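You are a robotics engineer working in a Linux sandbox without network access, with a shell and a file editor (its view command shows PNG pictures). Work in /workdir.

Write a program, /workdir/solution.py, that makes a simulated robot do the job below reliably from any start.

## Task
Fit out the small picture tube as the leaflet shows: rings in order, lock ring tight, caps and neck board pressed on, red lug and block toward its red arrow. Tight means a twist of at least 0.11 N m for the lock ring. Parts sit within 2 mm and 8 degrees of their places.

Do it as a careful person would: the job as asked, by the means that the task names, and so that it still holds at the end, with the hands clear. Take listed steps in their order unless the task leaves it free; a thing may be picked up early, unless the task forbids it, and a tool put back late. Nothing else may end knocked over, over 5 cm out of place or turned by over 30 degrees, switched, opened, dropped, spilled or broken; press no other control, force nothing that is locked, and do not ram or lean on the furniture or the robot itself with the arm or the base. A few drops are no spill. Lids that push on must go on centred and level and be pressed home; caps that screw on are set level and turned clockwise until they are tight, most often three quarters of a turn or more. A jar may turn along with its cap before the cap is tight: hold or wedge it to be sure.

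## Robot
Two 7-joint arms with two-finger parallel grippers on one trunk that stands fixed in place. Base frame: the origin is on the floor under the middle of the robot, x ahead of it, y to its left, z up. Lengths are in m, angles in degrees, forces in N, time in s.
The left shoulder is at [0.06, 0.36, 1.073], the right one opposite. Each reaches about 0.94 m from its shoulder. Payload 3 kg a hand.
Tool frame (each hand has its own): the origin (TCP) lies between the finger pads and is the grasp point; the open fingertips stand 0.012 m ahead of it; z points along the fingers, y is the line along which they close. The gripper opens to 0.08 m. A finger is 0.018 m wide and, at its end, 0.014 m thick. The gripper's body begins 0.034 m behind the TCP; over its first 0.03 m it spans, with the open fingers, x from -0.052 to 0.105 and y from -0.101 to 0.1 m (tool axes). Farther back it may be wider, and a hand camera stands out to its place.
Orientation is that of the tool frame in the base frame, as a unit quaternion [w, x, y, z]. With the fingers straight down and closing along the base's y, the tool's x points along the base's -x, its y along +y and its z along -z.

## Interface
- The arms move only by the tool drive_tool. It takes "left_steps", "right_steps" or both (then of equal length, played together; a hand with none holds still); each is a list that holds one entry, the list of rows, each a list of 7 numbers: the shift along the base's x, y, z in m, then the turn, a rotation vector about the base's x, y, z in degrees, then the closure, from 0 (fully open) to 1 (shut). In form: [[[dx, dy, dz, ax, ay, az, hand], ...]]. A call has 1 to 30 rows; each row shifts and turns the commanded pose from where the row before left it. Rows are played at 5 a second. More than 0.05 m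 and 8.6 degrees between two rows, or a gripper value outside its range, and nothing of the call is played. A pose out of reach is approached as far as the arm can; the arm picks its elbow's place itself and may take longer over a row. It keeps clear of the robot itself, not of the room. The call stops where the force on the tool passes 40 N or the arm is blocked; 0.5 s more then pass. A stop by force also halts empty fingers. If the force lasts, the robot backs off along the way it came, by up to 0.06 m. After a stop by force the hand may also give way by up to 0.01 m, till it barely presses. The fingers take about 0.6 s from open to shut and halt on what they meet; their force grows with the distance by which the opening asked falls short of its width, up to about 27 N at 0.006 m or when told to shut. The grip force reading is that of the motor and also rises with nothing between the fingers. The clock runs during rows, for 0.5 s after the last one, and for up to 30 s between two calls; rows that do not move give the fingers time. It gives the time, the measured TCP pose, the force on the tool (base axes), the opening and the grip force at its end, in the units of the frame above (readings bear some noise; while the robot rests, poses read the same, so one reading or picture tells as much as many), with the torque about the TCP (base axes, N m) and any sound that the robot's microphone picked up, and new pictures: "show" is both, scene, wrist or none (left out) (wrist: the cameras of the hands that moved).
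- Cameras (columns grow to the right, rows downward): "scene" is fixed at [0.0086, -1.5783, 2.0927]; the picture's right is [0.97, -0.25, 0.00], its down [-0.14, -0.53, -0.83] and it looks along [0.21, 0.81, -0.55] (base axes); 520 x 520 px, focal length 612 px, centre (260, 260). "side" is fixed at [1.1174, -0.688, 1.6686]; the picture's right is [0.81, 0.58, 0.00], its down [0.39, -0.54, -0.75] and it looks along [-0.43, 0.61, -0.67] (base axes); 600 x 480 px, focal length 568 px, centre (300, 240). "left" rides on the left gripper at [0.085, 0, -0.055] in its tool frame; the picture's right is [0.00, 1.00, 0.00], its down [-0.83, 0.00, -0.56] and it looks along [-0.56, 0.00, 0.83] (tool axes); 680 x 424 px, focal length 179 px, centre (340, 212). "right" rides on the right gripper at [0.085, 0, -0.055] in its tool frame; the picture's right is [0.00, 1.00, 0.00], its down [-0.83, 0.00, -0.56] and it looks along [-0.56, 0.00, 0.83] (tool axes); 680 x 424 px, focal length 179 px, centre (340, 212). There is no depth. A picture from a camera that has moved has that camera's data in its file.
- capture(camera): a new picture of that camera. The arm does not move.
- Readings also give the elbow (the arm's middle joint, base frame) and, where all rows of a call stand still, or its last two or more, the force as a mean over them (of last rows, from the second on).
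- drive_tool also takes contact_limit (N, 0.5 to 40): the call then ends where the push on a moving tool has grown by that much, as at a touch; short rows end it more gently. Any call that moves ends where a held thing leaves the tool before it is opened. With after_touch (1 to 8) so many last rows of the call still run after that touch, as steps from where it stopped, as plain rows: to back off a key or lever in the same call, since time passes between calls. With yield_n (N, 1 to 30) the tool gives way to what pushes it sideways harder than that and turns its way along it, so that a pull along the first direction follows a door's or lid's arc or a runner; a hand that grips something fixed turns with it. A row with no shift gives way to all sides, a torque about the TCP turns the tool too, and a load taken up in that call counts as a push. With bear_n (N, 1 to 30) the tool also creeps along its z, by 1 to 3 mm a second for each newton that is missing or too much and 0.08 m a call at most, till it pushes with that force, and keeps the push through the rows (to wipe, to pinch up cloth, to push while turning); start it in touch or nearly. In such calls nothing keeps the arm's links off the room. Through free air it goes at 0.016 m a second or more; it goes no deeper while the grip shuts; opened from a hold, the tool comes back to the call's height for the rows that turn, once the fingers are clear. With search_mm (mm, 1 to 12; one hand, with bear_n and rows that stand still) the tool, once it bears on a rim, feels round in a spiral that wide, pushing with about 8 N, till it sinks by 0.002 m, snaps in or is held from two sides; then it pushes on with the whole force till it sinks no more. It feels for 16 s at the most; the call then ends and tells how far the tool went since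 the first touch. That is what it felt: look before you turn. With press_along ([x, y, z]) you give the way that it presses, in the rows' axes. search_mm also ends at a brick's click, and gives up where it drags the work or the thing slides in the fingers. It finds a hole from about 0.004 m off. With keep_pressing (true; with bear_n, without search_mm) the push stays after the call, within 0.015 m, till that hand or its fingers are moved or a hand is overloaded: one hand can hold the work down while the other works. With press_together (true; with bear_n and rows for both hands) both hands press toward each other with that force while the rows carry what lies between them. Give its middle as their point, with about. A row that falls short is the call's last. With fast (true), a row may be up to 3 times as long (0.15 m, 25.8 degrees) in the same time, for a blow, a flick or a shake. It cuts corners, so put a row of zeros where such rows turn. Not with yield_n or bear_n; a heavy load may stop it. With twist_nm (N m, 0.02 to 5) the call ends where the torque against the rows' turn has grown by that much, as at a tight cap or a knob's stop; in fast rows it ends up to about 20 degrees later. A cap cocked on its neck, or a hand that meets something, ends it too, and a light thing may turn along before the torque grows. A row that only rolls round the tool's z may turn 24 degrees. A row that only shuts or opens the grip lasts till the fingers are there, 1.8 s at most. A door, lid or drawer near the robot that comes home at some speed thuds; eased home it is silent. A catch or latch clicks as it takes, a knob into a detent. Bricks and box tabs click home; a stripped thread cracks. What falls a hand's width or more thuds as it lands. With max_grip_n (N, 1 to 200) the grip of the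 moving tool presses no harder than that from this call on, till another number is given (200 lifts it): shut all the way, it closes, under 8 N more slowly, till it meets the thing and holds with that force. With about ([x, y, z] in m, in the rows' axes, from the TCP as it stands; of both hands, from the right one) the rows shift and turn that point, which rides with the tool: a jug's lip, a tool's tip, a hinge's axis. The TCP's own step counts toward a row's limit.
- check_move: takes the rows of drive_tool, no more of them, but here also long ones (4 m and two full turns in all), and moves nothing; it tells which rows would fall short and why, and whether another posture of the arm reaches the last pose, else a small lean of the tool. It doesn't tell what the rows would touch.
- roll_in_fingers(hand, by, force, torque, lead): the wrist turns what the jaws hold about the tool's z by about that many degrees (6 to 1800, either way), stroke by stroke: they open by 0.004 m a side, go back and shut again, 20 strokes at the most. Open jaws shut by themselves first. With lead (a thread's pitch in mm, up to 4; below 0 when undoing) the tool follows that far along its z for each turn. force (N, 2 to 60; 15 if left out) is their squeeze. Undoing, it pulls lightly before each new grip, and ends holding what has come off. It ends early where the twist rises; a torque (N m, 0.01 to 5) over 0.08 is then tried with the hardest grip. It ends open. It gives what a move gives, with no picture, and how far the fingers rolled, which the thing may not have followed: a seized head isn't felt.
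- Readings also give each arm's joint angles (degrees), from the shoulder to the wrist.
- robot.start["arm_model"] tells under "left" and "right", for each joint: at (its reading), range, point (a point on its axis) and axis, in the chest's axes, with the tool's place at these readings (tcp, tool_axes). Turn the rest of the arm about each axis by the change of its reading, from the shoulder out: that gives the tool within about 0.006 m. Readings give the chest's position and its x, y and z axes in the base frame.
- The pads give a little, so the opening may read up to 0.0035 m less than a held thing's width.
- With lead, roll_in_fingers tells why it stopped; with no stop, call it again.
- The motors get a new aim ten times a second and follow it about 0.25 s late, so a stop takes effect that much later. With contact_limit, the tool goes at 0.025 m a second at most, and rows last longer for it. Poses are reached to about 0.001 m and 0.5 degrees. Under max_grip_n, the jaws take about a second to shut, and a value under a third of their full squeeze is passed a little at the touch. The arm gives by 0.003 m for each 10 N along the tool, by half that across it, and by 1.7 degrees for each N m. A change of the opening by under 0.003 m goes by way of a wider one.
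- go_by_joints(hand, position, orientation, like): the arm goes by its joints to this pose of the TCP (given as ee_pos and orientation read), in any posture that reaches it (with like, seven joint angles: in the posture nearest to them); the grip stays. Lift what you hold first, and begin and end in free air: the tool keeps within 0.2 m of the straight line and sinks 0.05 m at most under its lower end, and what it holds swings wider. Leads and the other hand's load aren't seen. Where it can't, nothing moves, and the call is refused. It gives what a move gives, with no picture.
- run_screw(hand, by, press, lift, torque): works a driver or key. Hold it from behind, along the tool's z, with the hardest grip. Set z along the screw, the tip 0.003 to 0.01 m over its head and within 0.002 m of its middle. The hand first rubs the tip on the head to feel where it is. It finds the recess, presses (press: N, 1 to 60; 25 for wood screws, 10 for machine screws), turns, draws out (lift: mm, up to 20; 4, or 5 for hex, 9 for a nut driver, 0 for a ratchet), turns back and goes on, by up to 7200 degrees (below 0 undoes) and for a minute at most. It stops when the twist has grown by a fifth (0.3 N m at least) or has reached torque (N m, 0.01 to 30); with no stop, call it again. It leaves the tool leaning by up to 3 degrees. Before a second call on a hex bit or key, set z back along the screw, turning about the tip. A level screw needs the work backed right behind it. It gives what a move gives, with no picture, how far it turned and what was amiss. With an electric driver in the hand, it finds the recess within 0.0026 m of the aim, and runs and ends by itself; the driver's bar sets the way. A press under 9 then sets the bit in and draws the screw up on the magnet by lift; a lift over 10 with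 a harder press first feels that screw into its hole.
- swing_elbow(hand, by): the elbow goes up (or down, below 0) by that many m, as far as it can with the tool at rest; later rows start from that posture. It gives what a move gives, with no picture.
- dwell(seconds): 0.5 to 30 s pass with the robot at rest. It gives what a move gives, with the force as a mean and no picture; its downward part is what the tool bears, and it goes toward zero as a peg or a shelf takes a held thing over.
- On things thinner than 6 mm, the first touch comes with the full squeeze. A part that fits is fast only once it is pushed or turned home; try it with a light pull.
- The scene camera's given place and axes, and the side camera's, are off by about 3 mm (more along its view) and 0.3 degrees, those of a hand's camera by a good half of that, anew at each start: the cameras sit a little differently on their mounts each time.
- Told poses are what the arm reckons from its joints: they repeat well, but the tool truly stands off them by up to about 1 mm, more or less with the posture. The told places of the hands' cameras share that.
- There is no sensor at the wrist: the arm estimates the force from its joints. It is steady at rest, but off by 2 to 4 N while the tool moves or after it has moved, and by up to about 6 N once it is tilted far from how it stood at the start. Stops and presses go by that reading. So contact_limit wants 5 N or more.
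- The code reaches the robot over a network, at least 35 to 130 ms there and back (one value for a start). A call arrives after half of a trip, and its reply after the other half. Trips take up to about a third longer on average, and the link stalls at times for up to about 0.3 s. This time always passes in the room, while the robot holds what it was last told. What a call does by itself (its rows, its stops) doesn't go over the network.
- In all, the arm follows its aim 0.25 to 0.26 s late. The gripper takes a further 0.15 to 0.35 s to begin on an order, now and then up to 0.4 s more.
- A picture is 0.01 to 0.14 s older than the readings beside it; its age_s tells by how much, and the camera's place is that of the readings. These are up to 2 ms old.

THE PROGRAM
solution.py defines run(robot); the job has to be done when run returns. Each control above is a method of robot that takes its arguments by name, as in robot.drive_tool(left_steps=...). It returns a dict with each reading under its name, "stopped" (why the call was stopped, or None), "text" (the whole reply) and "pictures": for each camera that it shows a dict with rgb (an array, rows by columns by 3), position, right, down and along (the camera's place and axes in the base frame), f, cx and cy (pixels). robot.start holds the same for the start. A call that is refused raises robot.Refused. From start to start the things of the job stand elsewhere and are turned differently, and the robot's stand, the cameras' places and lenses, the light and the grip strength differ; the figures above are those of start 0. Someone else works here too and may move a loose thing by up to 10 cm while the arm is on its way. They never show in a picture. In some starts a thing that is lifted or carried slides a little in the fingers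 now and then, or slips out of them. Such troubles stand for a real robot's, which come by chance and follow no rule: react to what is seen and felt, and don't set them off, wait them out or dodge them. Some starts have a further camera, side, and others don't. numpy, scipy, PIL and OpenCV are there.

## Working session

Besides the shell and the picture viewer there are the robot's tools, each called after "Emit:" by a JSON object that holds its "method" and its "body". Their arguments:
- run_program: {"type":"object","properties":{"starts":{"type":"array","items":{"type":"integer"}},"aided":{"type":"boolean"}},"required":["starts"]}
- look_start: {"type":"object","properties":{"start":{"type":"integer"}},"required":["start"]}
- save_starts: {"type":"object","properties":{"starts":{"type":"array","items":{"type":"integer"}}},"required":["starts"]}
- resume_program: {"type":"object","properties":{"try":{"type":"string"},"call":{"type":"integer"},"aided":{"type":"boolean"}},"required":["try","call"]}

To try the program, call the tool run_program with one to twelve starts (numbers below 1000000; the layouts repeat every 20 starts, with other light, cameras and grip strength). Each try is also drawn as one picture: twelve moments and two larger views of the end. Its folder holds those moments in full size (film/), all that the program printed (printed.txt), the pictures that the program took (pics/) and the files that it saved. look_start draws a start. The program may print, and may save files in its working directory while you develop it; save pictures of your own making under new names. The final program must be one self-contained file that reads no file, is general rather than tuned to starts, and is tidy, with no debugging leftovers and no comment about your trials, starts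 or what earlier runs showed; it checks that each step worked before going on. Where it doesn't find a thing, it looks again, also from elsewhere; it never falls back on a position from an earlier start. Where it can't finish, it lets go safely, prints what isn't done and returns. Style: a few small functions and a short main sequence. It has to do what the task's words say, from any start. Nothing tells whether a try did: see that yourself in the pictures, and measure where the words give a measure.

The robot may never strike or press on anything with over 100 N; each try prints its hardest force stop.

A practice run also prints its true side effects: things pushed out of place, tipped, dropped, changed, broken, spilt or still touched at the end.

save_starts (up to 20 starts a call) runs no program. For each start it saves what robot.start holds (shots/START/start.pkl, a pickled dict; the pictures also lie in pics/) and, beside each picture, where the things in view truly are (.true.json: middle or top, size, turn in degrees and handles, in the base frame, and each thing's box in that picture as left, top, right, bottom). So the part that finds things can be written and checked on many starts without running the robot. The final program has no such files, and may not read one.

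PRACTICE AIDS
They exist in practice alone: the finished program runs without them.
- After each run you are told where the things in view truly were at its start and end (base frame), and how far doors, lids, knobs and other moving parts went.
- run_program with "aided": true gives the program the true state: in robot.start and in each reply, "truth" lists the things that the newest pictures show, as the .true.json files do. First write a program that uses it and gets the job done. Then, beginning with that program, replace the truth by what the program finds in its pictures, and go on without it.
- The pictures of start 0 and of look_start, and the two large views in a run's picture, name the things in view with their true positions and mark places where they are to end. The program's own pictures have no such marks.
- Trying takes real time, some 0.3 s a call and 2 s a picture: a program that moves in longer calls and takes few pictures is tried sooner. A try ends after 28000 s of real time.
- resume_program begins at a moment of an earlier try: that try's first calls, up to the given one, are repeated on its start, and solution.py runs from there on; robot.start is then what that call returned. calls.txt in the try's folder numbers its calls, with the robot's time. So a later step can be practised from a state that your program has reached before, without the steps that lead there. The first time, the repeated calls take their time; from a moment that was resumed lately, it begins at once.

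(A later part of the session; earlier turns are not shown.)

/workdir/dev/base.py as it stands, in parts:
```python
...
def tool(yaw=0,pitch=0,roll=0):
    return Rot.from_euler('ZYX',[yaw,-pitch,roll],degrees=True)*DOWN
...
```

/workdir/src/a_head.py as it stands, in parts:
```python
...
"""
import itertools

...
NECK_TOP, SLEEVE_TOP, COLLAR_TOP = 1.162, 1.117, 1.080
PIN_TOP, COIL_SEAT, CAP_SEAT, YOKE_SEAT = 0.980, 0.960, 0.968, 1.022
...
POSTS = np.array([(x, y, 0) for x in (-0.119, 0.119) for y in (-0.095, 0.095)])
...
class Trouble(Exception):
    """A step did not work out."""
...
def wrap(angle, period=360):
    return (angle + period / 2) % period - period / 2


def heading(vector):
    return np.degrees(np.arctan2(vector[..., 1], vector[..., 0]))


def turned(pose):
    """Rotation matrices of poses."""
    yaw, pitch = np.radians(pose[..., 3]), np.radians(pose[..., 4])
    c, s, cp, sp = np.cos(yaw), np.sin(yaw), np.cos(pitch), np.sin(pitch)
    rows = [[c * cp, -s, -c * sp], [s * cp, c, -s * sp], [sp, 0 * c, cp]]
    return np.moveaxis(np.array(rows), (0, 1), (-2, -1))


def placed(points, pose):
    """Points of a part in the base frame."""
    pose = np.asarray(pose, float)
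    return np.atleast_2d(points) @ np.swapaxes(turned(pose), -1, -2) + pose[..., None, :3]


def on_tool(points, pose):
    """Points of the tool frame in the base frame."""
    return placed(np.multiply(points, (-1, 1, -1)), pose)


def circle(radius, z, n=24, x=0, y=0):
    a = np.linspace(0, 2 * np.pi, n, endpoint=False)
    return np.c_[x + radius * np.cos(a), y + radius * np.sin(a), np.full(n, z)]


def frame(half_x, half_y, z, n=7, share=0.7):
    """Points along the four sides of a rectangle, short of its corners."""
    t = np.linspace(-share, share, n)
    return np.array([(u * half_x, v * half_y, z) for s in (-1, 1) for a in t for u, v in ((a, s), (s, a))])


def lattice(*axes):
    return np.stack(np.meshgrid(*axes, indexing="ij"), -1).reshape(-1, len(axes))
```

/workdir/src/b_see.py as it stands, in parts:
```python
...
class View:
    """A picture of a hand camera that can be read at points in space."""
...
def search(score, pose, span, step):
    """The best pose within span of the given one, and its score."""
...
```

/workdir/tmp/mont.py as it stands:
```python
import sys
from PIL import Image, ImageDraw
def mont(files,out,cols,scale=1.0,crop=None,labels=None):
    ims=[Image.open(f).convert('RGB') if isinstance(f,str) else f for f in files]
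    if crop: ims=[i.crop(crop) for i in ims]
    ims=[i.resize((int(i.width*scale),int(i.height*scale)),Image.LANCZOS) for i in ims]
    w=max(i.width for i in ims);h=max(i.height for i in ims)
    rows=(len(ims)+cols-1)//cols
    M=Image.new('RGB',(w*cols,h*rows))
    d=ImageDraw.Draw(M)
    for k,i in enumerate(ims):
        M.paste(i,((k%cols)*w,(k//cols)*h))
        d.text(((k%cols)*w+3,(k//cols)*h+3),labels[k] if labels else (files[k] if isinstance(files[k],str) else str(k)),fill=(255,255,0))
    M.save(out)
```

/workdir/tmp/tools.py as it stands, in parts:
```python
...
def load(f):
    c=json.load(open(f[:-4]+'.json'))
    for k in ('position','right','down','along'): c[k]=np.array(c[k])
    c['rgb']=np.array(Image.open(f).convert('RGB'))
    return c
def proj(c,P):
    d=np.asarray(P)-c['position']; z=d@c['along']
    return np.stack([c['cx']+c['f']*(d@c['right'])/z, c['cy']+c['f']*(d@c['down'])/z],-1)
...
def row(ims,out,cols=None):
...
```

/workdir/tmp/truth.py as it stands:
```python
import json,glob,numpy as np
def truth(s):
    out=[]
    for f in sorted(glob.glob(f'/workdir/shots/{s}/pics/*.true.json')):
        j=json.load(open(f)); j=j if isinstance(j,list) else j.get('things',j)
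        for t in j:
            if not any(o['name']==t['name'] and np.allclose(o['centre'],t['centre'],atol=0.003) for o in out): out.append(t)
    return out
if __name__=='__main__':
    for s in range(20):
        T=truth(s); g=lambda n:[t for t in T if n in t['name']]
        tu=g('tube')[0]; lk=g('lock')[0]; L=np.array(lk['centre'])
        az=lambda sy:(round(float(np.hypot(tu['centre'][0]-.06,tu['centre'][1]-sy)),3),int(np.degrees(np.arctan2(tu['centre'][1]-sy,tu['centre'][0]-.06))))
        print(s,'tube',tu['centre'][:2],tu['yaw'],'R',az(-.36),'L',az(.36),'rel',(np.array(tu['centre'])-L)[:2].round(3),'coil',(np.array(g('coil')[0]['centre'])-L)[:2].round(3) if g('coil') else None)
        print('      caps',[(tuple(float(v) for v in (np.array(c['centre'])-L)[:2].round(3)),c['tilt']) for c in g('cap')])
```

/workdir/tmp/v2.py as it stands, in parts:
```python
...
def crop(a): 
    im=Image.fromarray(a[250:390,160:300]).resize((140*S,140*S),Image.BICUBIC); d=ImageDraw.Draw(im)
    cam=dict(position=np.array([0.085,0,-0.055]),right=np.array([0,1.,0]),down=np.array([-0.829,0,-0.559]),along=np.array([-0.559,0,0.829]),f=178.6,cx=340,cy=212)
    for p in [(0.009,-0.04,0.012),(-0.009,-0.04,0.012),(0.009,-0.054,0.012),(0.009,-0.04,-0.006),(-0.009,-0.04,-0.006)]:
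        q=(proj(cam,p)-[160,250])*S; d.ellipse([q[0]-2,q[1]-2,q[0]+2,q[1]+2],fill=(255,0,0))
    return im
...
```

```bash
cd /workdir; for f in e5 e6 e7 e8 e9 e10; do echo "# $f"; cat dev/$f.py; done; ls runs; ls runs/013_start2 runs/013_start2/pics | head -40
```

```text
# e5
def run(robot):
    a=Arm(robot,'right'); l=Arm(robot,'left')
    T=np.array([0.538,0.134,0])
    for i in range(9):
        l.up(0.03); l.still(); brief(l)
        if i in (0,3,8): l.look(); l.tell('yoke')
    g=hiL(-17,45)
    fine(l,T+[0,0,1.258],g); l.look()
    l.up(-0.08,step=0.01,contact_limit=8);l.look()
    l.up(-0.072,step=0.01,contact_limit=8); brief(l,'down')
    ramp(l,10,0.001,15); l.look(); l.tell('yoke')
    l.up(0.004); brief(l,'unload')
    for i in range(3):
        l.go(l.cp,l.ang()+[5,0,0]); l.still(); brief(l,'turn')
    l.look(); l.tell('yoke','tube')
    l.go(l.cp,l.ang()-[15,0,0])
    for i in range(4):
        l.up(0.002); l.still(); brief(l,'pull')
    l.look(); l.tell('yoke','tube')
    l.up(-0.008); l.shut(0.2); l.up(0.12); l.look(); l.tell('yoke','tube')
    l.go([0.45,0.45,1.25])
    post=T+rz(-85).apply([0.119,-0.095,0])
    a.go(post+[0,0,1.05],(0,0),grip=0.5)
    fine(a,post+[0,0,0.9855],(0,0)); a.shut()
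    for i in range(4):
        a.up(0.0015); a.still(); brief(a,'pull')
    a.look(); a.tell('cap')
    a.up(-0.006)
    ramp(a,10,0.002,30); a.look(); a.tell('cap')
    a.go(post+[0,0,0.9855])
    for i in range(6):
        a.up(0.0015); a.still(); brief(a,'pull')
    a.look(); a.tell('cap')
    a.up(-0.009); a.shut(0.5); a.up(0.1);a.look(); a.tell('cap')
# e6
def run(robot):
    a=Arm(robot,'right'); l=Arm(robot,'left')
    T=np.array([0.5375,0.134,0])
    a.go([0.42,-0.1,1.15],(0,0)); a.go([0.42,-0.1,1.15],hi(30,40))
    view(l,[0.538,0.134,1.11],0.24,-60,50)
    order=[(0.53,-0.153),(0.598,-0.085),(0.462,-0.221),(0.462,-0.085),(0.53,-0.221),(0.598,-0.153),(0.53,-0.085),(0.462,-0.153)]
    loc=[-0.002,0,0.008]
    for i,xy in enumerate(order):
        g=hi(30,40)
        P=at([*xy,0.9195],g,loc)
        a.go(P+[0,0,0.1],g,grip=0.33); a.go(P+[0,0,0.01],g)
        fine(a,P,g,1); a.shut(); brief(a,'ring'); a.up(0.02,step=0.01)
        if i in (0,2): a.look()
        a.up(0.25)
        g=hi(50,40)
        fine(a,at(T+[0,0,1.175],g,loc),g)
        if i in (0,2): a.look()
        a.up(-0.05,step=0.01,contact_limit=7); fine(a,at(T+[0,0,1.122],g,loc),g)
        if i in (0,2): a.look()
        a.up(-0.016,step=0.003,contact_limit=7); brief(a,'down')
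        a.shut(0.33)
        a.up(0.09)
        if i in (0,2,7): a.look(); l.look()
        a.go([xy[0],xy[1],1.2],hi(30,40))
    l.tell('ring','yoke')
    g=hi(30,45); loc=[-0.004,0,0.008]
    P=at([0.598,-0.221,0.926],g,loc)
    a.go(P+[0,0,0.1],g,grip=0.33); a.go(P+[0,0,0.01],g)
    fine(a,P,g,1); a.shut(); brief(a,'lock'); a.up(0.02,step=0.01); a.look(); a.up(0.25)
    g=hi(50,45)
    fine(a,at(T+[0,0,1.18],g,loc),g); a.look()
    a.up(-0.05,step=0.01,contact_limit=7); fine(a,at(T+[0,0,1.129],g,loc),g)
    ramp(a,16,0.0015,8); a.look(); l.look(); l.tell('lock','yoke')
# e7
def run(robot):
    a=Arm(robot,'right'); l=Arm(robot,'left')
    T=np.array([0.5375,0.1345,0]); loc=np.array([-0.004,0,0.008])
    l.go([0.42,0.42,1.2],(-60,30))
    def arc(h0,h1,z0,z1,th=45,**k):
        n=int(np.ceil(abs(h1-h0)/6)); rows=[]; p=a.cp; R=a.cR
        for i in range(1,n+1):
            g=hi(h0+(h1-h0)*i/n,th); q=at(T+[0,0,z0+(z1-z0)*i/n],g,loc); S=tool(*g)
            rows.append(list(q-p)+list((S*R.inv()).as_rotvec(degrees=True))+[a.grip]); p=q;R=S
        return a.drive(rows,**k)
    def ringz(): return (a.p+a.R.apply(loc))[2]
    z=ringz()
    h=50
    for s in range(12):
        for j in range(3):
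            z=ringz()
            arc(h,h-30,z-0.0015,z-0.0018); h-=30; a.still(3)
            brief(a,'s%d z %.4f'%(s,ringz()))
        a.look(); a.tell('lock','yoke')
        z=ringz()
        a.go(at(T+[0,0,z],hi(h,45),loc)); a.shut(0.3)
        arc(h,50,z+0.001,z+0.001); h=50
        fine(a,at(T+[0,0,z+0.0002],hi(h,45),loc),hi(h,45),1)
        a.shut(1)
# e8
def run(robot):
    a=Arm(robot,'right'); l=Arm(robot,'left')
    print(robot.start['right_joint angles'],robot.start['right_elbow'])
    T=np.array([0.535,0.134,0]); loc=np.array([-0.004,0,0.008])
    def arc(h0,h1,z0,z1,th=45,**k):
        n=int(np.ceil(abs(h1-h0)/6)); rows=[]; p=a.cp; R=a.cR
        for i in range(1,n+1):
            g=hi(h0+(h1-h0)*i/n,th); q=at(T+[0,0,z0+(z1-z0)*i/n],g,loc); S=tool(*g)
            rows.append(list(q-p)+list((S*R.inv()).as_rotvec(degrees=True))+[a.grip]); p=q;R=S
        return a.drive(rows,**k)
    def ringz(): return (a.p+a.R.apply(loc))[2]
    a.shut(0.3)
    h=a.ang()[0]-180; print(h)
    arc(h,100,1.113,1.113); h=100
    for s in range(3):
        fine(a,at(T+[0,0,1.1125],hi(h,45),loc),hi(h,45),1)
        a.shut(1); a.still(); brief(a,'shut')
        z=1.1125-0.008
        a.up(-0.008)
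        for j in range(6):
            arc(h,h-15,z,z); h-=15; a.still(3)
            brief(a,'s%d z %.4f'%(s,ringz())); 
            if j%2: a.look(); a.tell('lock','yoke')
        print(a.last['right_joint angles'])
        a.up(0.008); a.shut(0.3)
        arc(h,100,1.113,1.113); h=100
# e9
def run(robot):
    a=Arm(robot,'right'); l=Arm(robot,'left')
    T=np.array([0.5345,0.134,0]); loc=np.array([-0.004,0,0.008])
    def arc(h0,h1,z0,z1,th=45,**k):
        n=int(np.ceil(abs(h1-h0)/6)); rows=[]; p=a.cp; R=a.cR
        for i in range(1,n+1):
            g=hi(h0+(h1-h0)*i/n,th); q=at(T+[0,0,z0+(z1-z0)*i/n],g,loc); S=tool(*g)
            rows.append(list(q-p)+list((S*R.inv()).as_rotvec(degrees=True))+[a.grip]); p=q;R=S
        return a.drive(rows,**k)
    def yaw(n): return [t['yaw'] for t in a.truth if n in t['name']][0]
    def rd(tag):
        r=robot.dwell(seconds=1.0); a.look()
        print(tag,'t',r['clock'],'LF',r['left_ft_force'],'LT',r['left_ft_torque'],'RF',r['right_ft_force'],'RT',r['right_ft_torque'],'yoke',yaw('yoke'),'lock',yaw('lock'),'rel',(yaw('lock')-yaw('yoke')+180)%360-180,[x for x in r['text'].split('\n') if 'heard' in x])
    Z=1.1125
    a.shut(0.3); h=a.ang()[0]-180
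    arc(h,92,Z,Z); h=92
    fine(a,at(T+[0,0,Z],hi(h,45),loc),hi(h,45),1); a.shut(1); rd('grip')
    for i in range(3):
        arc(h,h-28,Z,Z); h-=28; rd('free')
    a.shut(0.3); arc(h,85,Z,Z); h=85
    lug=yaw('yoke')-90
    d=rz(lug).apply([1,0,0]); head=(lug+180+180)%360-180
    print('lug',lug,head)
    l.go(T+d*0.16+[0,0,1.15],(head,55),grip=0.72)
    l.go(T+d*0.09+[0,0,1.045],(head,55),contact_limit=8); l.look()
    l.go(T+d*0.067+[0,0,1.030],(head,55),contact_limit=6); l.look()
    l.shut(1); brief(l,'lug'); l.look()
    fine(a,at(T+[0,0,Z],hi(h,45),loc),hi(h,45),1); a.shut(1); rd('base'); rd('base'); rd('base')
    for s in range(3):
        for i in range(6):
            r=arc(h,h-10,Z,Z); h-=10; rd('turn')
        l.look()
        a.shut(0.3); rd('open'); arc(h,85,Z,Z); h=85
        fine(a,at(T+[0,0,Z],hi(h,45),loc),hi(h,45),1); a.shut(1); rd('shut')
    l.tell('tube','ring','yoke')
# e10
def run(robot):
    a=Arm(robot,'right'); l=Arm(robot,'left')
    tr=robot.start['truth']
    T=np.array([t for t in tr if 'tube' in t['name']][0]['centre']); T[2]=0
    L=np.array([t for t in tr if 'lock' in t['name']][0]['centre']); L[2]=0
    def J(h,tag): print(tag,h.last['clock'],h.last[h.n+'_joint angles'],h.last[h.n+'_elbow'],h.ang(h.R).round(0))
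    t0=time.time()
    r=robot.check_move(right_steps=[[[0.1,0,0,0,0,170,0],[0.4,0.4,0,0,0,0,0],[0,0,0,0,0,100,0]]]); print(r.keys()); print(r['text']); print(time.time()-t0)
    view(l,T+[0,0.3,0.92],0.36,0,34); J(l,'survey')
    view(a,L+[-0.08,0,0.92],0.36,0,34); J(a,'survey')
    az=np.degrees(np.arctan2(T[1]+0.36,T[0]-0.06))
    a.go(L+[-0.15,0,1.2],(0,0)); J(a,'down')
    a.go(L+[-0.15,0,1.2],(170,0)); J(a,'turned')
    a.go(L+[-0.1,0,1.05],hi(10,40)); J(a,'ring'); a.look()
    a.go(L+[-0.1,0.1,1.05],hi(30,40)); J(a,'ring'); a.look()
    a.up(0.15)
    a.go(T+[-0.03,-0.03,1.2],hi(az,40)); J(a,'neck'); a.look(); l.look()
    for h in (az-30,az-60,az,az+20):
        a.go(T+[-0.03,-0.03,1.2],hi(h,45)); J(a,'neck')
    a.go(L+[-0.1,0,1.2],hi(10,40)); a.up(-0.15); J(a,'ring')
    a.go([0.4,-0.4,1.2],hi(0,30))
    az=np.degrees(np.arctan2(T[1]-0.36,T[0]-0.06))
    l.go([0.5,0.36,1.2],(0,0)); l.go([0.5,0.36,1.2],(-170,0)); J(l,'turned')
    l.go(T+[-0.01,0,1.2],hiL(az,45)); J(l,'neck'); l.look()
    for h in (az+30,az+60,az,az-20):
        l.go(T+[-0.01,0,1.2],hiL(h,45)); J(l,'neck')
    l.go(L+[-0.1,0.05,1.2],hiL(-20,40)); l.up(-0.15); J(l,'ring'); l.look()
    print(time.time()-t0)
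002_start1
003_start2
004_start2
005_start2
006_start2
007_start2
008_start2
009_start2
010_start2
011_start2
012_start2
013_start15
013_start2
013_start3
013_start9
runs/013_start2:
calls.txt
film
film.png
pics
printed.txt
solution.py

runs/013_start2/pics:
000_left.json
000_left.png
000_right.json
000_right.png
000_scene.json
000_scene.png
000_side.json
000_side.png
003_left.json
003_left.png
006_right.json
006_right.png
011_right.json
011_right.png
013_right.json
013_right.png
017_right.json
017_right.png
018_left.json
018_left.png
033_left.json
033_left.png
042_left.json
042_left.png
```

View /workdir/start0/pics/000_scene.png

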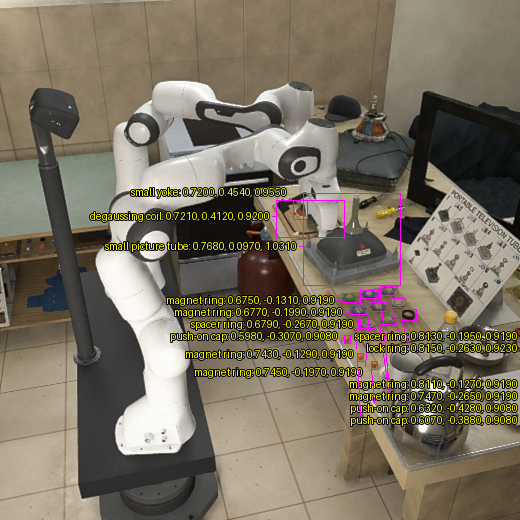

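View /workdir/start0/pics/000_left.png

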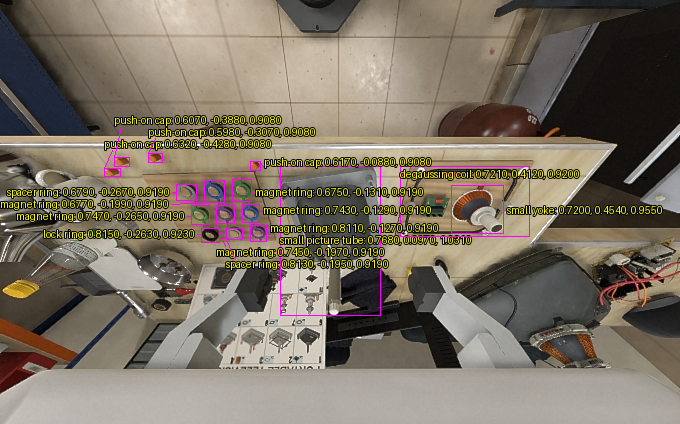

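View /workdir/start0/pics/000_right.png

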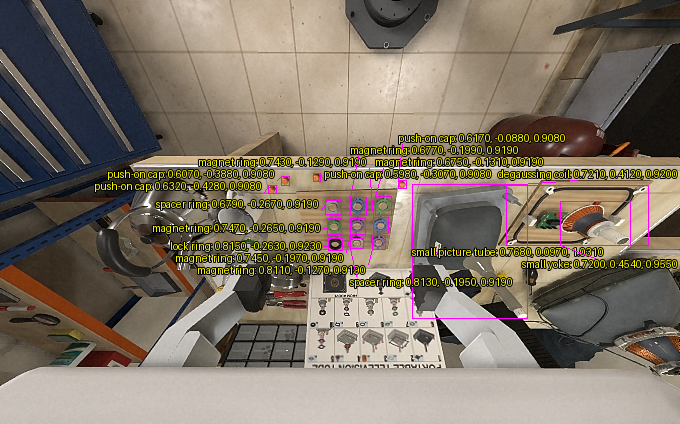

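```bash
cd /workdir; python3 - <<'E'
import sys,pickle; sys.path.insert(0,'tmp')
from mont import mont
from PIL import Image
print({tuple(pickle.load(open(f'shots/{s}/start.pkl','rb'))['chest position']) for s in range(20)})
fs=['runs/013_start2/pics/017_right.png','runs/013_start2/pics/013_right.png','runs/013_start9/pics/033_left.png','runs/013_start3/pics/033_left.png']
import glob
print([sorted(f.split('/')[-1] for f in glob.glob(f'runs/013_start{s}/pics/*.png')) for s in (3,9)])
fs=[f for f in fs if glob.glob(f)]
mont([Image.open(f) for f in fs],'tmp/a.png',2,1.6,(120,0,560,380),labels=fs)
E
```

```text
{(-0.0001, -0.0001, 1.0731), (-0.0001, 0.0001, 1.073), (0.0001, -0.0, 1.0732), (-0.0001, 0.0001, 1.0731), (-0.0002, -0.0001, 1.0729), (-0.0, -0.0, 1.0731), (-0.0002, -0.0001, 1.073), (0.0002, -0.0001, 1.0729), (0.0, -0.0001, 1.0728), (0.0002, -0.0001, 1.073), (-0.0001, 0.0, 1.0732), (0.0001, 0.0001, 1.0731), (0.0001, 0.0001, 1.073), (-0.0001, -0.0001, 1.0729), (0.0, -0.0001, 1.073), (-0.0001, 0.0001, 1.0728), (-0.0001, -0.0001, 1.073), (0.0001, -0.0, 1.0731)}
[['000_left.png', '000_right.png', '000_scene.png', '000_side.png', '003_left.png', '005_right.png', '011_right.png', '013_right.png', '016_right.png', '017_left.png', '032_left.png', '040_left.png'], ['000_left.png', '000_right.png', '000_scene.png', '000_side.png', '003_left.png', '006_right.png', '011_right.png', '013_right.png', '017_right.png', '018_left.png', '033_left.png', '042_left.png']]
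```

View /workdir/tmp/a.png

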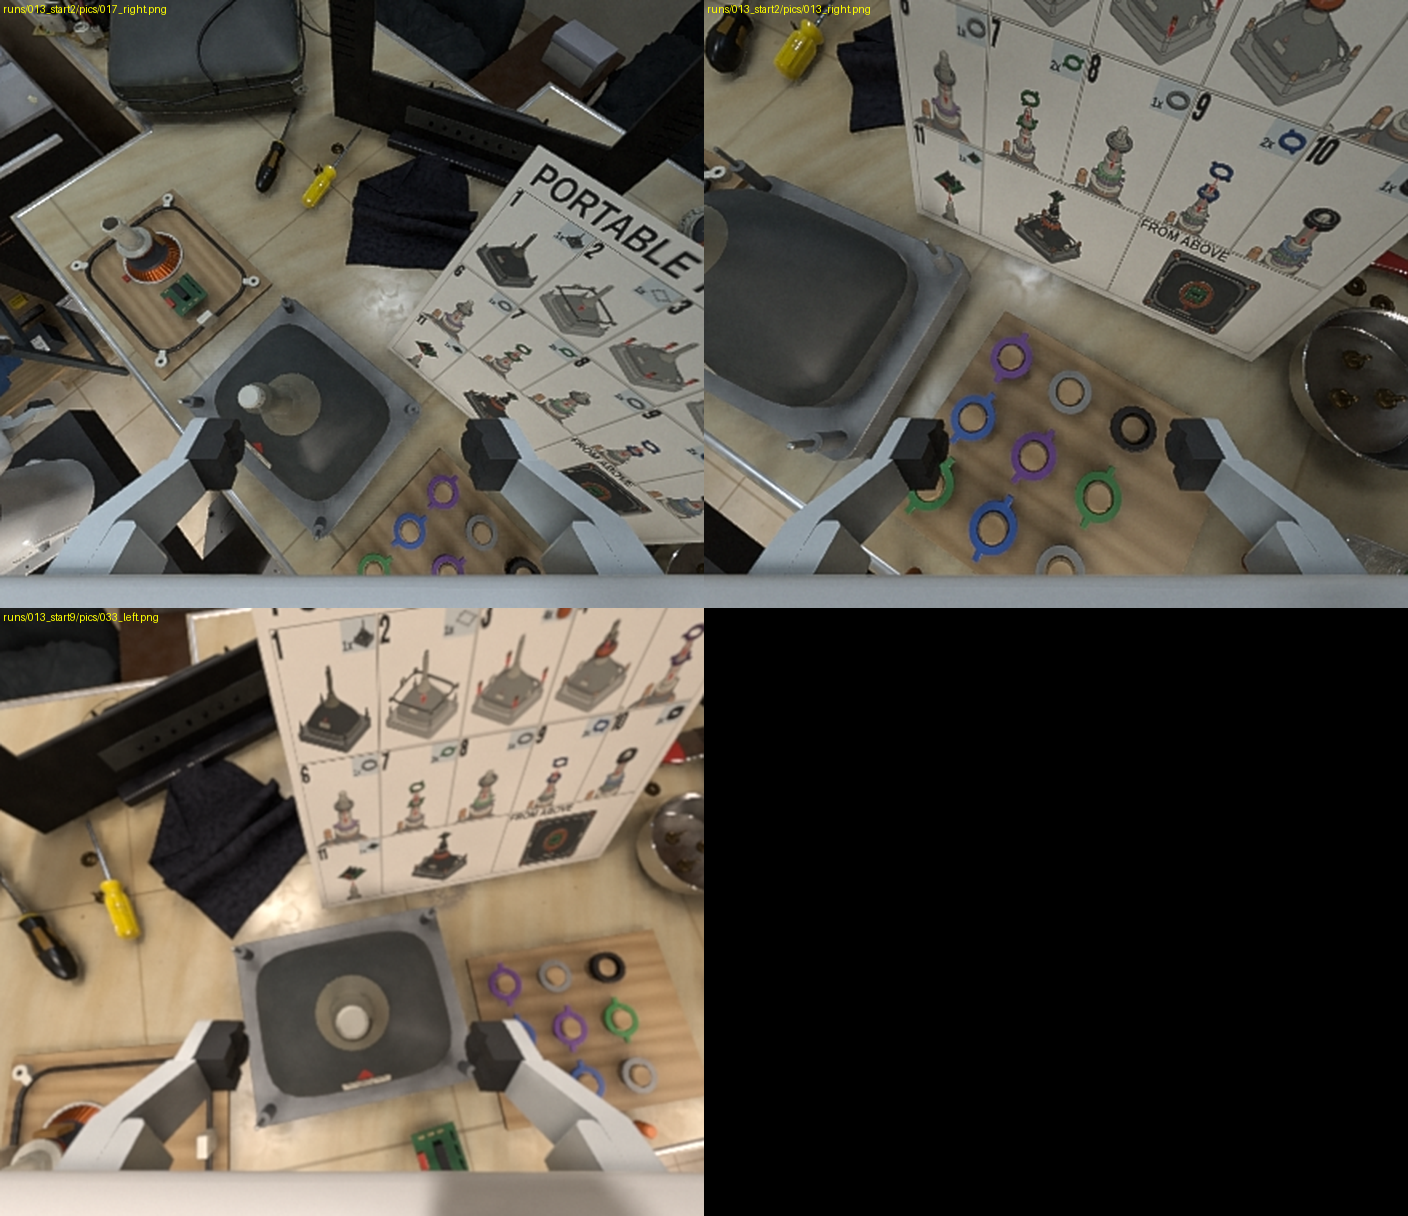

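```bash
cd /workdir; cat > src/d_hand.py <<'E'


# ---------------------------------------------------------------- the hands

DOWN = Rotation.from_euler("y", 180, degrees=True)
CAMERA = (0.085, 0, -0.055)
HAND_BODY = np.vstack([
    lattice((-0.022, 0.022), np.linspace(-0.1, 0.1, 11), (-0.035, -0.07)),
    lattice((-0.052,), (-0.015, 0.015), (-0.045, -0.08)),
    lattice((0.065, 0.09, 0.115), (-0.025, 0, 0.025), (-0.043, -0.085)),
    *[circle(0.055, z, 10) for z in (-0.11, -0.15, -0.2, -0.26)]])


def hand_points(gap):
    """Points on the hand in the tool frame, with the fingers gap apart."""
    profile = ((0, 0.012), (0.014, 0.012), (0, -0.008), (0.018, -0.008), (0.027, -0.03))
    fingers = [(x, side * (gap / 2 + y), z) for x in (-0.009, 0.009) for side in (-1, 1) for y, z in profile]
    return np.vstack([fingers, HAND_BODY])


def between(start, end, stride=0.04, turn=7.5):
    """Poses from just after start to end, no further apart than one row may go."""
    change = end - start
    count = int(max(np.linalg.norm(change[:3]) / stride, np.linalg.norm(change[3:]) / turn)) + 1
    return np.linspace(start, end, count + 1)[1:]


class Hand:
    """One arm with its gripper and its camera."""

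    def __init__(self, robot, name):
        self.robot, self.name, self.side = robot, name, 1 if name == "left" else -1
        self.shoulder = robot.start["chest position"] + np.array([0.06, 0.36 * self.side, 0])
        self.reply, self.closure = robot.start, 0.0
        self.aim = self.pose
        self.aim_rotation = self.rotation
        self.calibrate(robot.start["pictures"][name])

    def read(self, what):
        return np.array(self.reply[f"{self.name}_{what}"])

    @property
    def rotation(self):
        return Rotation.from_quat(np.roll(self.read("orientation"), -1))

    @property
    def pose(self):
        yaw, dip, _ = (self.rotation * DOWN).as_euler("ZYX", degrees=True)
        return self.unwound(np.array([*self.read("ee_pos"), yaw, -dip]))

    def calibrate(self, picture):
        """Finds how the camera sits on its mount from where it shows the rims of the finger pads."""
        self.level = np.median(picture["rgb"][:330])
        view = View(picture, 0, self.level)
        y = self.read("finger_gap") / 2 + 0.0091
        seam = np.vstack([lattice([0.009], [y], np.linspace(-0.0023, 0.0107, 8)),
                          lattice(np.linspace(-0.007, 0.007, 8), [y], [-0.0043])])
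        pad, finger = (on_tool(np.vstack([side, side * (1, -1, 1)]), self.pose)
                       for side in (seam - (0, 0.0006, 0), seam + (0, 0.0006, 0)))
        grey = view.rgb.mean(2)
        shift, _ = search(lambda d: (view.read(grey, finger - d[:, None]) - view.read(grey, pad - d[:, None])).mean(1),
                          np.zeros(3), [0.006] * 3, [0.0008] * 3)
        self.camera_shift = self.rotation.inv().apply(shift)

    def look(self):
        picture = self.robot.capture(camera=self.name)["pictures"][self.name]
        return View(picture, self.rotation.apply(self.camera_shift), self.level)

    def stretch(self, poses):
        """How far the wrist is from the shoulder at poses."""
        along = -turned(poses)[..., 2]
        flange = poses[..., :3] - 0.207 * along - self.shoulder
        axial = (flange * along).sum(-1)
        return np.hypot(axial, np.linalg.norm(np.cross(flange, along), axis=-1) - 0.088)

    def roll(self, poses):
        """How far the last joint is from the middle of its range at poses."""
        return wrap(poses[..., 3] - heading(poses[..., :3] - self.shoulder) + 47 * self.side)

    def unwound(self, pose):
        yaw = heading(pose[:3] - self.shoulder) - 47 * self.side + self.roll(pose)
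        return np.array([*pose[:3], yaw, pose[4]])

    def strain(self, poses):
        """A cost of poses that passes 1 at the ends of the arm's range."""
        stretch = self.stretch(poses)
        excess = [(stretch - 0.65) / 0.05, (0.38 - stretch) / 0.08, (abs(self.roll(poses)) - 115) / 30]
        return (np.maximum(excess, 0) ** 4).sum(0) + 0.1 * stretch

    def in_reach(self, pose):
        """The pose, drawn toward the shoulder as far as need be."""
        inward = (self.shoulder - pose[:3]) * (1, 1, 0)
        while self.stretch(pose) > 0.705:
            pose = moved(pose, 0.004 * inward)
        return pose

    def drive(self, poses, **options):
        """Plays the poses as rows, and tells whether the hand was stopped."""
        for first in range(0, len(poses), 30):
            rows = []
            for pose in poses[first:first + 30]:
                rotation = Rotation.from_matrix(turned(pose)) * DOWN
                turn = (rotation * self.aim_rotation.inv()).as_rotvec(degrees=True)
                rows.append([float(v) for v in (*(pose - self.aim)[:3], *turn, self.closure)])
                self.aim, self.aim_rotation = pose, rotation
            self.reply = self.robot.drive_tool(**{self.name + "_steps": [rows]}, **options)
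            debug_reply(self, options)  #dbg
            stopped, short = self.reply["stopped"], "out of reach" in self.reply["text"]
            if stopped or short or "bear_n" in options:
                self.aim, self.aim_rotation = self.pose, self.rotation
            if stopped and "left the tool" in stopped:
                raise Trouble("it slipped out of the fingers")
            if short:
                raise Trouble("a pose was out of reach")
            if stopped:
                return True
        return False

    def go(self, *poses):
        """Moves through the poses in free air."""
        corners = [self.aim, *map(self.unwound, poses)]
        path = [self.in_reach(pose) for leg in zip(corners, corners[1:]) for pose in between(*leg)]
        if self.drive(path):
            raise Trouble("the hand met something")

    def settle(self, pose):
        """Moves to the pose and takes out what is left of the error."""
        self.go(pose)
        goal = self.aim
        for _ in range(2):
            error = (goal - self.pose)[:3]
            if np.linalg.norm(error) > 0.0005:
                self.aim = moved(goal, -0.8 * error)
                self.drive([goal])

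    def feel(self, pose, limit=6, stride=0.005):
        """Moves slowly to the pose, and tells whether it touched something first."""
        return self.drive(between(self.aim, self.unwound(pose), stride, 3), contact_limit=limit)

    def travel(self, pose, hanging=0.0):
        """Moves up, across above the tube's neck, and down; a load hangs that far below the tool."""
        def high(end):
            drop = end[2] - on_tool(hand_points(0), end)[:, 2].min()
            return np.array([*end[:2], max(end[2], NECK_TOP + 0.025 + max(drop, hanging)), *end[3:]])
        self.go(high(self.aim), high(pose), pose)

    def grip(self, gap):
        """Sets the fingers gap apart (0 shuts them), and tells their opening."""
        self.closure = 1 - gap / 0.08
        self.drive([self.aim] * 2)
        return float(self.read("finger_gap"))

    def park(self):
        place = self.shoulder + (0.3, 0.15 * self.side, 0.18)
        if np.linalg.norm(self.aim[:3] - place) > 0.05:
            yaw = heading(place - self.shoulder) - 47 * self.side + np.clip(self.roll(self.aim), -120, 120)
            self.travel(np.array([*place, yaw, 0]))
E
cat >> src/a_head.py <<'E'


def moved(pose, shift=(0, 0, 0), up=0.0, yaw=0.0):
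    return pose + np.array([shift[0], shift[1], shift[2] + up, yaw, 0])


def combined(parts, hold):
    """Tool poses that hold level parts at the given poses; hold is the tool's pose in the part's frame."""
    parts = np.asarray(parts, float)
    return np.concatenate([placed(hold[:3], parts)[..., 0, :], parts[..., 3:] + hold[3:]], -1)


def all_round(pose, step=10):
    return np.array([moved(pose, yaw=yaw) for yaw in range(0, 360, step)])
E
cat > src/e_plan.py <<'E'


# ---------------------------------------------------------------- planning

SOLIDS = {  # upright blocks: x, y, half length, half width, corner radius, height
    "tube": [(0, 0, 0.137, 0.113, 0, 0.030), (0, 0, 0.08, 0.056, 0.03, 0.068), (0, 0, 0.05, 0.03, 0.04, 0.088),
             (0, 0, 0, 0, 0.06, 0.110), (0, 0, 0, 0, 0.035, 0.135), (0, 0, 0, 0, 0.011, 0.262),
             *[(x, y, 0, 0, 0.008, 0.080) for x, y, _ in POSTS]],
    "coil": [block for s in (-1, 1) for block in ((0.119 * s, 0, 0.006, 0.012, 0, 0.026),
                                                  (0.118 * s, 0, 0, 0.094, 0.004, 0.008),
                                                  (0, 0.094 * s, 0.118, 0, 0.004, 0.008))],
    "yoke": [(0, 0, 0, 0, 0.05, 0.025), (0, 0, 0, 0, 0.03, 0.058), (0, 0, 0, 0, 0.014, 0.095)],
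    "board": [(0, 0, 0.028, 0.028, 0, 0.017), (0, 0, 0.015, 0.006, 0, 0.029)],
    "cap": [(0, 0, 0, 0, 0.009, 0.017)],
    "table": [(0, 0, 2, 2, 0, 0)],
    "leaflet": [(1 + 0.65 * z, 0, 1, 2, 0, z + 0.02) for z in np.arange(0, 0.25, 0.04)],
    "clutter": [(0, -1, 2, 1, 0, 0.2)],
}
RING_SOLID = [(0, 0, 0, 0, 0.021, 0.005)]


def crowding(points, things):
    """A cost of sets of points that grows as they come near the things."""
    cost = 0
    for thing in things:
        local = np.float32((points - thing.pose[:3]) @ turned(thing.pose * (1, 1, 1, 1, 0)))
        for x, y, half_x, half_y, radius, height in SOLIDS.get(thing.kind, RING_SOLID):
            beside = np.hypot(np.maximum(abs(local[..., 0] - x) - half_x, 0), np.maximum(abs(local[..., 1] - y) - half_y, 0))
            inside = np.where(beside > 0, beside - radius, -0.01)
            distance = np.maximum(inside, local[..., 2] - height)
            weight = 0.05 if thing.kind in ("leaflet", "clutter") else 1
            cost = cost + weight * (np.maximum(1 - distance / 0.012, 0) ** 3).sum(-1)
    return cost


def easiest(hand, poses, things, gap):
    """The cost and the index of the pose that the hand takes most easily."""
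    cost = hand.strain(poses) + crowding(on_tool(hand_points(gap), poses), things)
    return cost.min(), cost.argmin()


def plan(hands, holds, sources, targets, things, gap):
    """The easiest way to carry a part from one of the source poses to one of the target poses."""
    ways = []
    for hand in hands:
        for rank, hold in holds:
            hold = np.array(hold, float)
            (a, i), (b, j) = (easiest(hand, combined(ends, hold), things, gap) for ends in (sources, targets))
            ways.append(SimpleNamespace(cost=rank + a + b, hand=hand, hold=hold, source=sources[i], target=targets[j]))
    return min(ways, key=lambda way: way.cost)


def hold_at(height, pitch, yaw=0, inset=(0, 0, 0), x=0):
    """The hold that has the part's point (x, 0, height) at inset in the tool frame."""
    pose = np.array([0, 0, 0, yaw, pitch], float)
    return moved(pose, np.array([x, 0, height]) - on_tool(inset, pose)[0])
E
sed -i 's/^import itertools$/import itertools\nfrom types import SimpleNamespace/' src/a_head.py
cat > tmp/p1.py <<'E'
import sys,pickle,glob,time; sys.path.insert(0,'tmp')
exec(''.join(open(f'src/{f}.py').read() for f in 'a_head b_see c_models d_hand e_plan'.split()))
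from truth import truth
np.set_printoptions(precision=3,suppress=True,linewidth=200)
N=SimpleNamespace
def P(k,x,y,z,yaw=0): return N(kind=k,pose=np.array([x,y,z,yaw,0.]))
for s in eval(sys.argv[1]):
    st=pickle.load(open(f'shots/{s}/start.pkl','rb')); T=truth(s); g=lambda n:[t for t in T if n in t['name']]
    H=[Hand(N(start=st),h) for h in ('left','right')]
    tu=g('tube')[0]; tube=P('tube',*tu['centre'][:2],0.9,tu['yaw'])
    co=g('coil')[0]; a=np.radians(co['yaw']); u=np.array([np.cos(a),np.sin(a)]); c=np.array(co['centre'][:2])
    coil=P('coil',*c,0.908,co['yaw']); yk=g('yoke'); yoke=P('yoke',*(c-0.042*u),0.908,yk[0]['yaw'] if yk else co['yaw']); bd=g('neck'); board=P('board',*(c+0.06*u),0.908,co['yaw'])
    rings=[P('ring',*t['centre'][:2],0.918) for t in g('magnet')+g('spacer')+g('lock')]; L=rings[-1].pose
    caps=[P('cap',*t['centre'][:2],t['centre'][2]-0.008) for t in g('cap')]
    room=[P('table',0,0,0.895),P('leaflet',L[0]+0.1,0,0.9),P('clutter',0,min(L[1]-0.19,min(c.pose[1] for c in caps)-0.04),0.9)]
    al=[tube,coil,yoke,board]+rings+caps+room
    def wo(p): return [t for t in al if t is not p]
    def sh(w): return '%s%.1f p%d y%d>%d'%(w.hand.name[0].upper(),w.cost,w.hold[4],wrap(w.source[3]+w.hold[3]),wrap(w.target[3]+w.hold[3]))
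    t0=time.time()
    seat=lambda z:np.array([*tube.pose[:2],z,tube.pose[3],0])
    two=lambda p:all_round(p,180)
    w=plan(H,[(abs(p-10)/50,hold_at(0.022,p,0,x=-0.119)) for p in (10,0,-15,-30)]+[(0.3+abs(p)/50,hold_at(0.022,p,180,x=-0.119)) for p in (0,-15,-30)],two(coil.pose),two(seat(COIL_SEAT)),wo(coil),0.04); out=['coil '+sh(w)]
    coil.pose=seat(COIL_SEAT)
    posts=placed(POSTS,seat(CAP_SEAT))
    holds=[(abs(p+30)/200,hold_at(0.0105,p,inset=(0,0,0.006))) for p in (-30,-15,0,15)]
    W=[[plan(H,holds,all_round(c.pose,15),all_round(np.r_[p,0,0],15),wo(c),0.03) for p in posts] for c in caps]
    best=min(itertools.permutations(range(4)),key=lambda q:sum(W[i][j].cost for i,j in enumerate(q)))
    out.append('caps '+' | '.join(sh(W[i][j]) for i,j in enumerate(best)))
    for c,p in zip(caps,posts): c.pose=np.r_[p,0,0]
    w=plan(H,[(0,hold_at(0.08,-45,y)) for y in range(0,360,10)],yoke.pose[None],seat(YOKE_SEAT)[None],wo(yoke),0.05); out.append('yoke '+sh(w))
    yoke.pose=seat(YOKE_SEAT)
    ws=[plan(H,[(0,hold_at(0.0015,-40,0,(-0.002,0,0.008)))],np.array([moved(r.pose,yaw=y+b) for y in range(-50,51,10) for b in (0,180)]),all_round(seat(1.11)),[t for t in wo(r) if t not in (tube,yoke)]+[N(kind='tube',pose=tube.pose)],0.054) for r in rings] if 0 else [plan(H,[(0,hold_at(0.0015,-40,0,(-0.002,0,0.008)))],np.array([moved(r.pose,yaw=y+b) for y in range(-50,51,10) for b in (0,180)]),all_round(seat(1.13)),wo(r),0.054) for r in rings]
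    out.append('rings '+' '.join('%s%.1f'%(w.hand.name[0].upper(),w.cost) for w in ws))
    w=plan(H,[(abs(p)/100+(y%180==0)*5,hold_at(0.023,p,y,(0,0,0.006))) for y in range(0,360,90) for p in (-30,-15,0,15)],board.pose[None],seat(1.155)[None],[t for t in wo(board) if t is not coil],0.045); out.append('board '+sh(w))
    print(s,'; '.join(out),'%.1fs'%(time.time()-t0),flush=True)
E
python3 tmp/p1.py 'range(20)'
```

```text
0 coil L1.1 p-30 y-90>-171; caps R0.9 p15 y-75>60 | L2.0 p-15 y-180>-180 | L8.9 p-30 y135>165 | R0.8 p-30 y135>165; yoke L1.6 p-45 y80>179; rings R0.3 R0.1 R0.3 R0.3 R0.2 R0.1 R0.1 R0.4 R0.3; board L2.3 p15 y-180>-81 1.5s
1 coil L1.1 p-30 y-92>-177; caps L2.9 p-30 y165>165 | R0.9 p15 y-75>45 | L2.4 p-30 y165>-165 | R6.1 p-30 y120>-135; yoke L1.8 p-45 y98>-167; rings L0.4 L0.9 L0.1 L0.6 L0.3 L0.1 L0.1 L0.8 L1.1; board L2.8 p15 y178>-87 1.4s
2 coil L1.1 p-30 y-88>-85; caps L0.7 p-15 y135>-45 | R0.9 p15 y-75>45 | L0.8 p15 y-75>-135 | R0.6 p-15 y75>135; yoke L1.6 p-45 y-88>-85; rings R0.3 R0.1 L0.1 R0.1 L0.3 R0.1 R0.1 R0.1 R0.1; board L0.1 p0 y2>5 1.5s
3 coil L1.2 p-30 y-87>-92; caps L0.9 p15 y-75>-45 | L1.0 p15 y0>-120 | L0.9 p0 y0>-15 | R1.1 p15 y-60>45; yoke L1.6 p-45 y-137>-142; rings L0.3 L0.3 L0.1 L0.1 L0.3 L0.1 L0.1 L0.4 L0.5; board L0.1 p0 y3>-2 1.5s
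4 coil L1.2 p-30 y-93>-96; caps R0.9 p15 y-75>45 | L2.8 p-30 y135>90 | R4.6 p-30 y135>-150 | L1.5 p-30 y150>-165; yoke L1.6 p-45 y-143>-146; rings L0.3 L0.3 L0.1 L0.1 L0.3 L0.1 L0.1 L0.3 L0.5; board L0.3 p15 y-3>-6 1.6s
5 coil L1.2 p-30 y-87>-93; caps L3.2 p15 y-75>-45 | L1.2 p-15 y-150>-150 | L1.6 p-15 y-150>165 | R0.8 p-30 y135>-150; yoke L1.6 p-45 y-147>-153; rings L0.4 L0.5 L0.1 L0.6 L0.4 L0.1 L0.1 L0.8 L0.8; board L0.2 p0 y3>-3 1.6s
6 coil L1.1 p-30 y-91>-95; caps L2.2 p-30 y135>75 | R0.8 p-30 y45>-150 | L1.4 p15 y-75>-45 | L0.9 p0 y-150>-30; yoke L1.6 p-45 y-141>-145; rings L0.3 L0.3 L0.1 L0.1 L0.3 L0.1 L0.1 R0.2 R0.2; board L0.1 p0 y-1>-5 1.6s
7 coil L1.2 p-30 y-96>174; caps L1.4 p0 y0>-15 | L1.9 p15 y-30>-15 | L1.0 p15 y-45>-45 | R0.8 p-30 y135>-150; yoke L1.6 p-45 y-86>-176; rings L0.3 L0.3 L0.1 L0.1 L0.3 L0.1 L0.1 L0.3 L0.1; board L0.1 p0 y-6>-96 1.5s
8 coil L1.2 p-30 y89>-92; caps R0.2 p-30 y135>-150 | L0.6 p-15 y150>45 | L0.7 p-15 y165>-75 | L0.8 p15 y-75>-45; yoke L1.6 p-45 y-121>-122; rings L0.3 R0.1 L0.1 L0.1 L0.3 L0.1 R0.1 R0.1 R0.1; board L0.1 p0 y-1>-2 1.5s
9 coil L1.4 p10 y-97>-89; caps L6.8 p-30 y135>165 | L1.5 p-15 y165>-150 | R0.8 p15 y-75>45 | L0.8 p15 y-60>-45; yoke L1.6 p-45 y-147>-139; rings L0.3 L0.4 L0.1 L0.3 L0.3 L0.1 L0.1 L0.8 L0.6; board L0.3 p15 y-7>1 1.6s
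10 coil L1.1 p-30 y-83>-93; caps L1.1 p15 y-90>-75 | R0.2 p-30 y-180>-150 | L0.6 p-15 y150>45 | R0.9 p15 y-75>135; yoke L1.6 p-45 y-93>-103; rings R0.2 R0.2 L0.1 L0.1 L0.2 L0.1 L0.1 L0.1 L0.1; board L0.1 p0 y7>-3 1.5s
11 coil L1.2 p-30 y88>-93; caps R3.3 p15 y-75>45 | L2.3 p-30 y135>75 | L0.8 p15 y-45>-45 | R0.8 p15 y-75>45; yoke L1.6 p-45 y-122>57; rings R0.4 L0.7 L0.1 R0.2 L0.3 L0.1 R0.1 R0.4 R0.4; board L0.1 p0 y-2>177 1.5s
12 coil L1.2 p-30 y95>172; caps L1.1 p15 y-75>-45 | L1.3 p0 y0>-75 | R1.1 p15 y-75>45 | L1.2 p0 y0>0; yoke L1.7 p-45 y-15>62; rings L0.2 L0.3 L0.1 L0.1 L0.3 L0.1 L0.1 L0.2 L0.4; board L0.5 p0 y-175>-98 1.5s
13 coil L1.1 p-30 y-87>-87; caps L0.6 p-15 y150>45 | L0.6 p-15 y165>-45 | R0.8 p-15 y-15>165 | R0.8 p-30 y150>-150; yoke L1.6 p-45 y-117>-117; rings L0.3 R0.1 L0.1 L0.1 L0.3 L0.1 R0.1 R0.1 R0.1; board L0.1 p0 y3>3 1.5s
14 coil L1.2 p-30 y94>-95; caps L0.9 p0 y-105>-45 | L0.2 p-30 y-165>45 | R0.2 p-30 y135>-150 | L0.6 p-15 y150>-45; yoke L1.6 p-45 y-96>-105; rings L0.3 R0.2 L0.1 L0.1 L0.3 L0.1 L0.1 L0.1 L0.1; board L0.1 p0 y4>-5 1.5s
15 coil L1.4 p10 y-90>-90; caps R1.2 p15 y-75>45 | R1.9 p-30 y60>165 | R3.2 p-30 y135>150 | L3.7 p-30 y-105>75; yoke L1.6 p-45 y-150>-150; rings R0.4 L0.9 L0.1 R0.1 L0.4 R0.1 R0.1 R0.4 R0.4; board L0.2 p0 y0>0 1.5s
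16 coil L1.4 p10 y-90>-83; caps R0.9 p15 y-75>45 | R2.6 p-30 y135>-180 | R10.2 p-30 y60>-180 | L50.9 p-30 y135>-150; yoke L1.6 p-45 y-150>-143; rings R0.5 R1.7 L0.1 R0.4 L0.7 R0.2 L0.2 R0.5 R0.5; board L0.3 p15 y0>7 1.5s
17 coil L1.2 p-30 y95>-180; caps L0.9 p0 y0>15 | L1.7 p0 y-105>-15 | L0.8 p15 y-45>-45 | R0.8 p-30 y135>-150; yoke L1.6 p-45 y-85>-180; rings L0.3 R0.3 L0.1 L0.1 L0.3 L0.1 L0.1 L0.3 R0.3; board L0.1 p0 y5>-90 1.5s
18 coil L1.2 p-30 y96>-86; caps L0.2 p-30 y150>45 | R1.0 p15 y-60>45 | L0.8 p-15 y150>-60 | L0.9 p15 y-75>-45; yoke L1.6 p-45 y-144>-146; rings L0.3 L0.3 L0.1 L0.1 L0.3 L0.1 L0.1 R0.2 R0.1; board L0.1 p0 y6>4 1.5s
19 coil L1.4 p10 y-86>-96; caps R0.9 p15 y-75>45 | R2.2 p-30 y165>165 | L3.6 p-30 y135>-165 | L0.8 p15 y-45>-45; yoke L1.6 p-45 y-146>-156; rings R0.4 L1.2 L0.1 R0.1 L0.4 R0.1 R0.1 R0.4 R0.4; board L0.3 p15 y4>-6 1.5s
```

```bash
cd /workdir; python3 - <<'E'
import sys,glob,json; sys.path.insert(0,'tmp')
from tools import *
from truth import truth
ims=[]
for run,s in (('002_start1',1),('003_start2',2),('004_start2',2),('005_start2',2)):
    caps=[t for t in truth(s) if 'cap' in t['name']]
    for f in sorted(glob.glob(f'runs/{run}/pics/*t.png')):
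        c=load(f)
        for t in caps:
            P=np.array(t['centre']); d=P-c['position']
            if np.linalg.norm(d)<0.22 and d@c['along']>0.03:
                u,v=proj(c,P)
                if 30<u<650 and 30<v<340:
                    im=Image.fromarray(c['rgb']).crop((int(u)-30,int(v)-30,int(u)+30,int(v)+30)).resize((240,240),Image.BICUBIC).rotate(180)
                    ImageDraw.Draw(im).text((2,2),f"{f[5:8]} {f[-13:-4]} t{t['tilt']} d{np.linalg.norm(d):.2f}",fill='yellow'); ims.append(im)
print(len(ims)); row(ims[:24],'tmp/a.png',6)
E
```

```text
8
```

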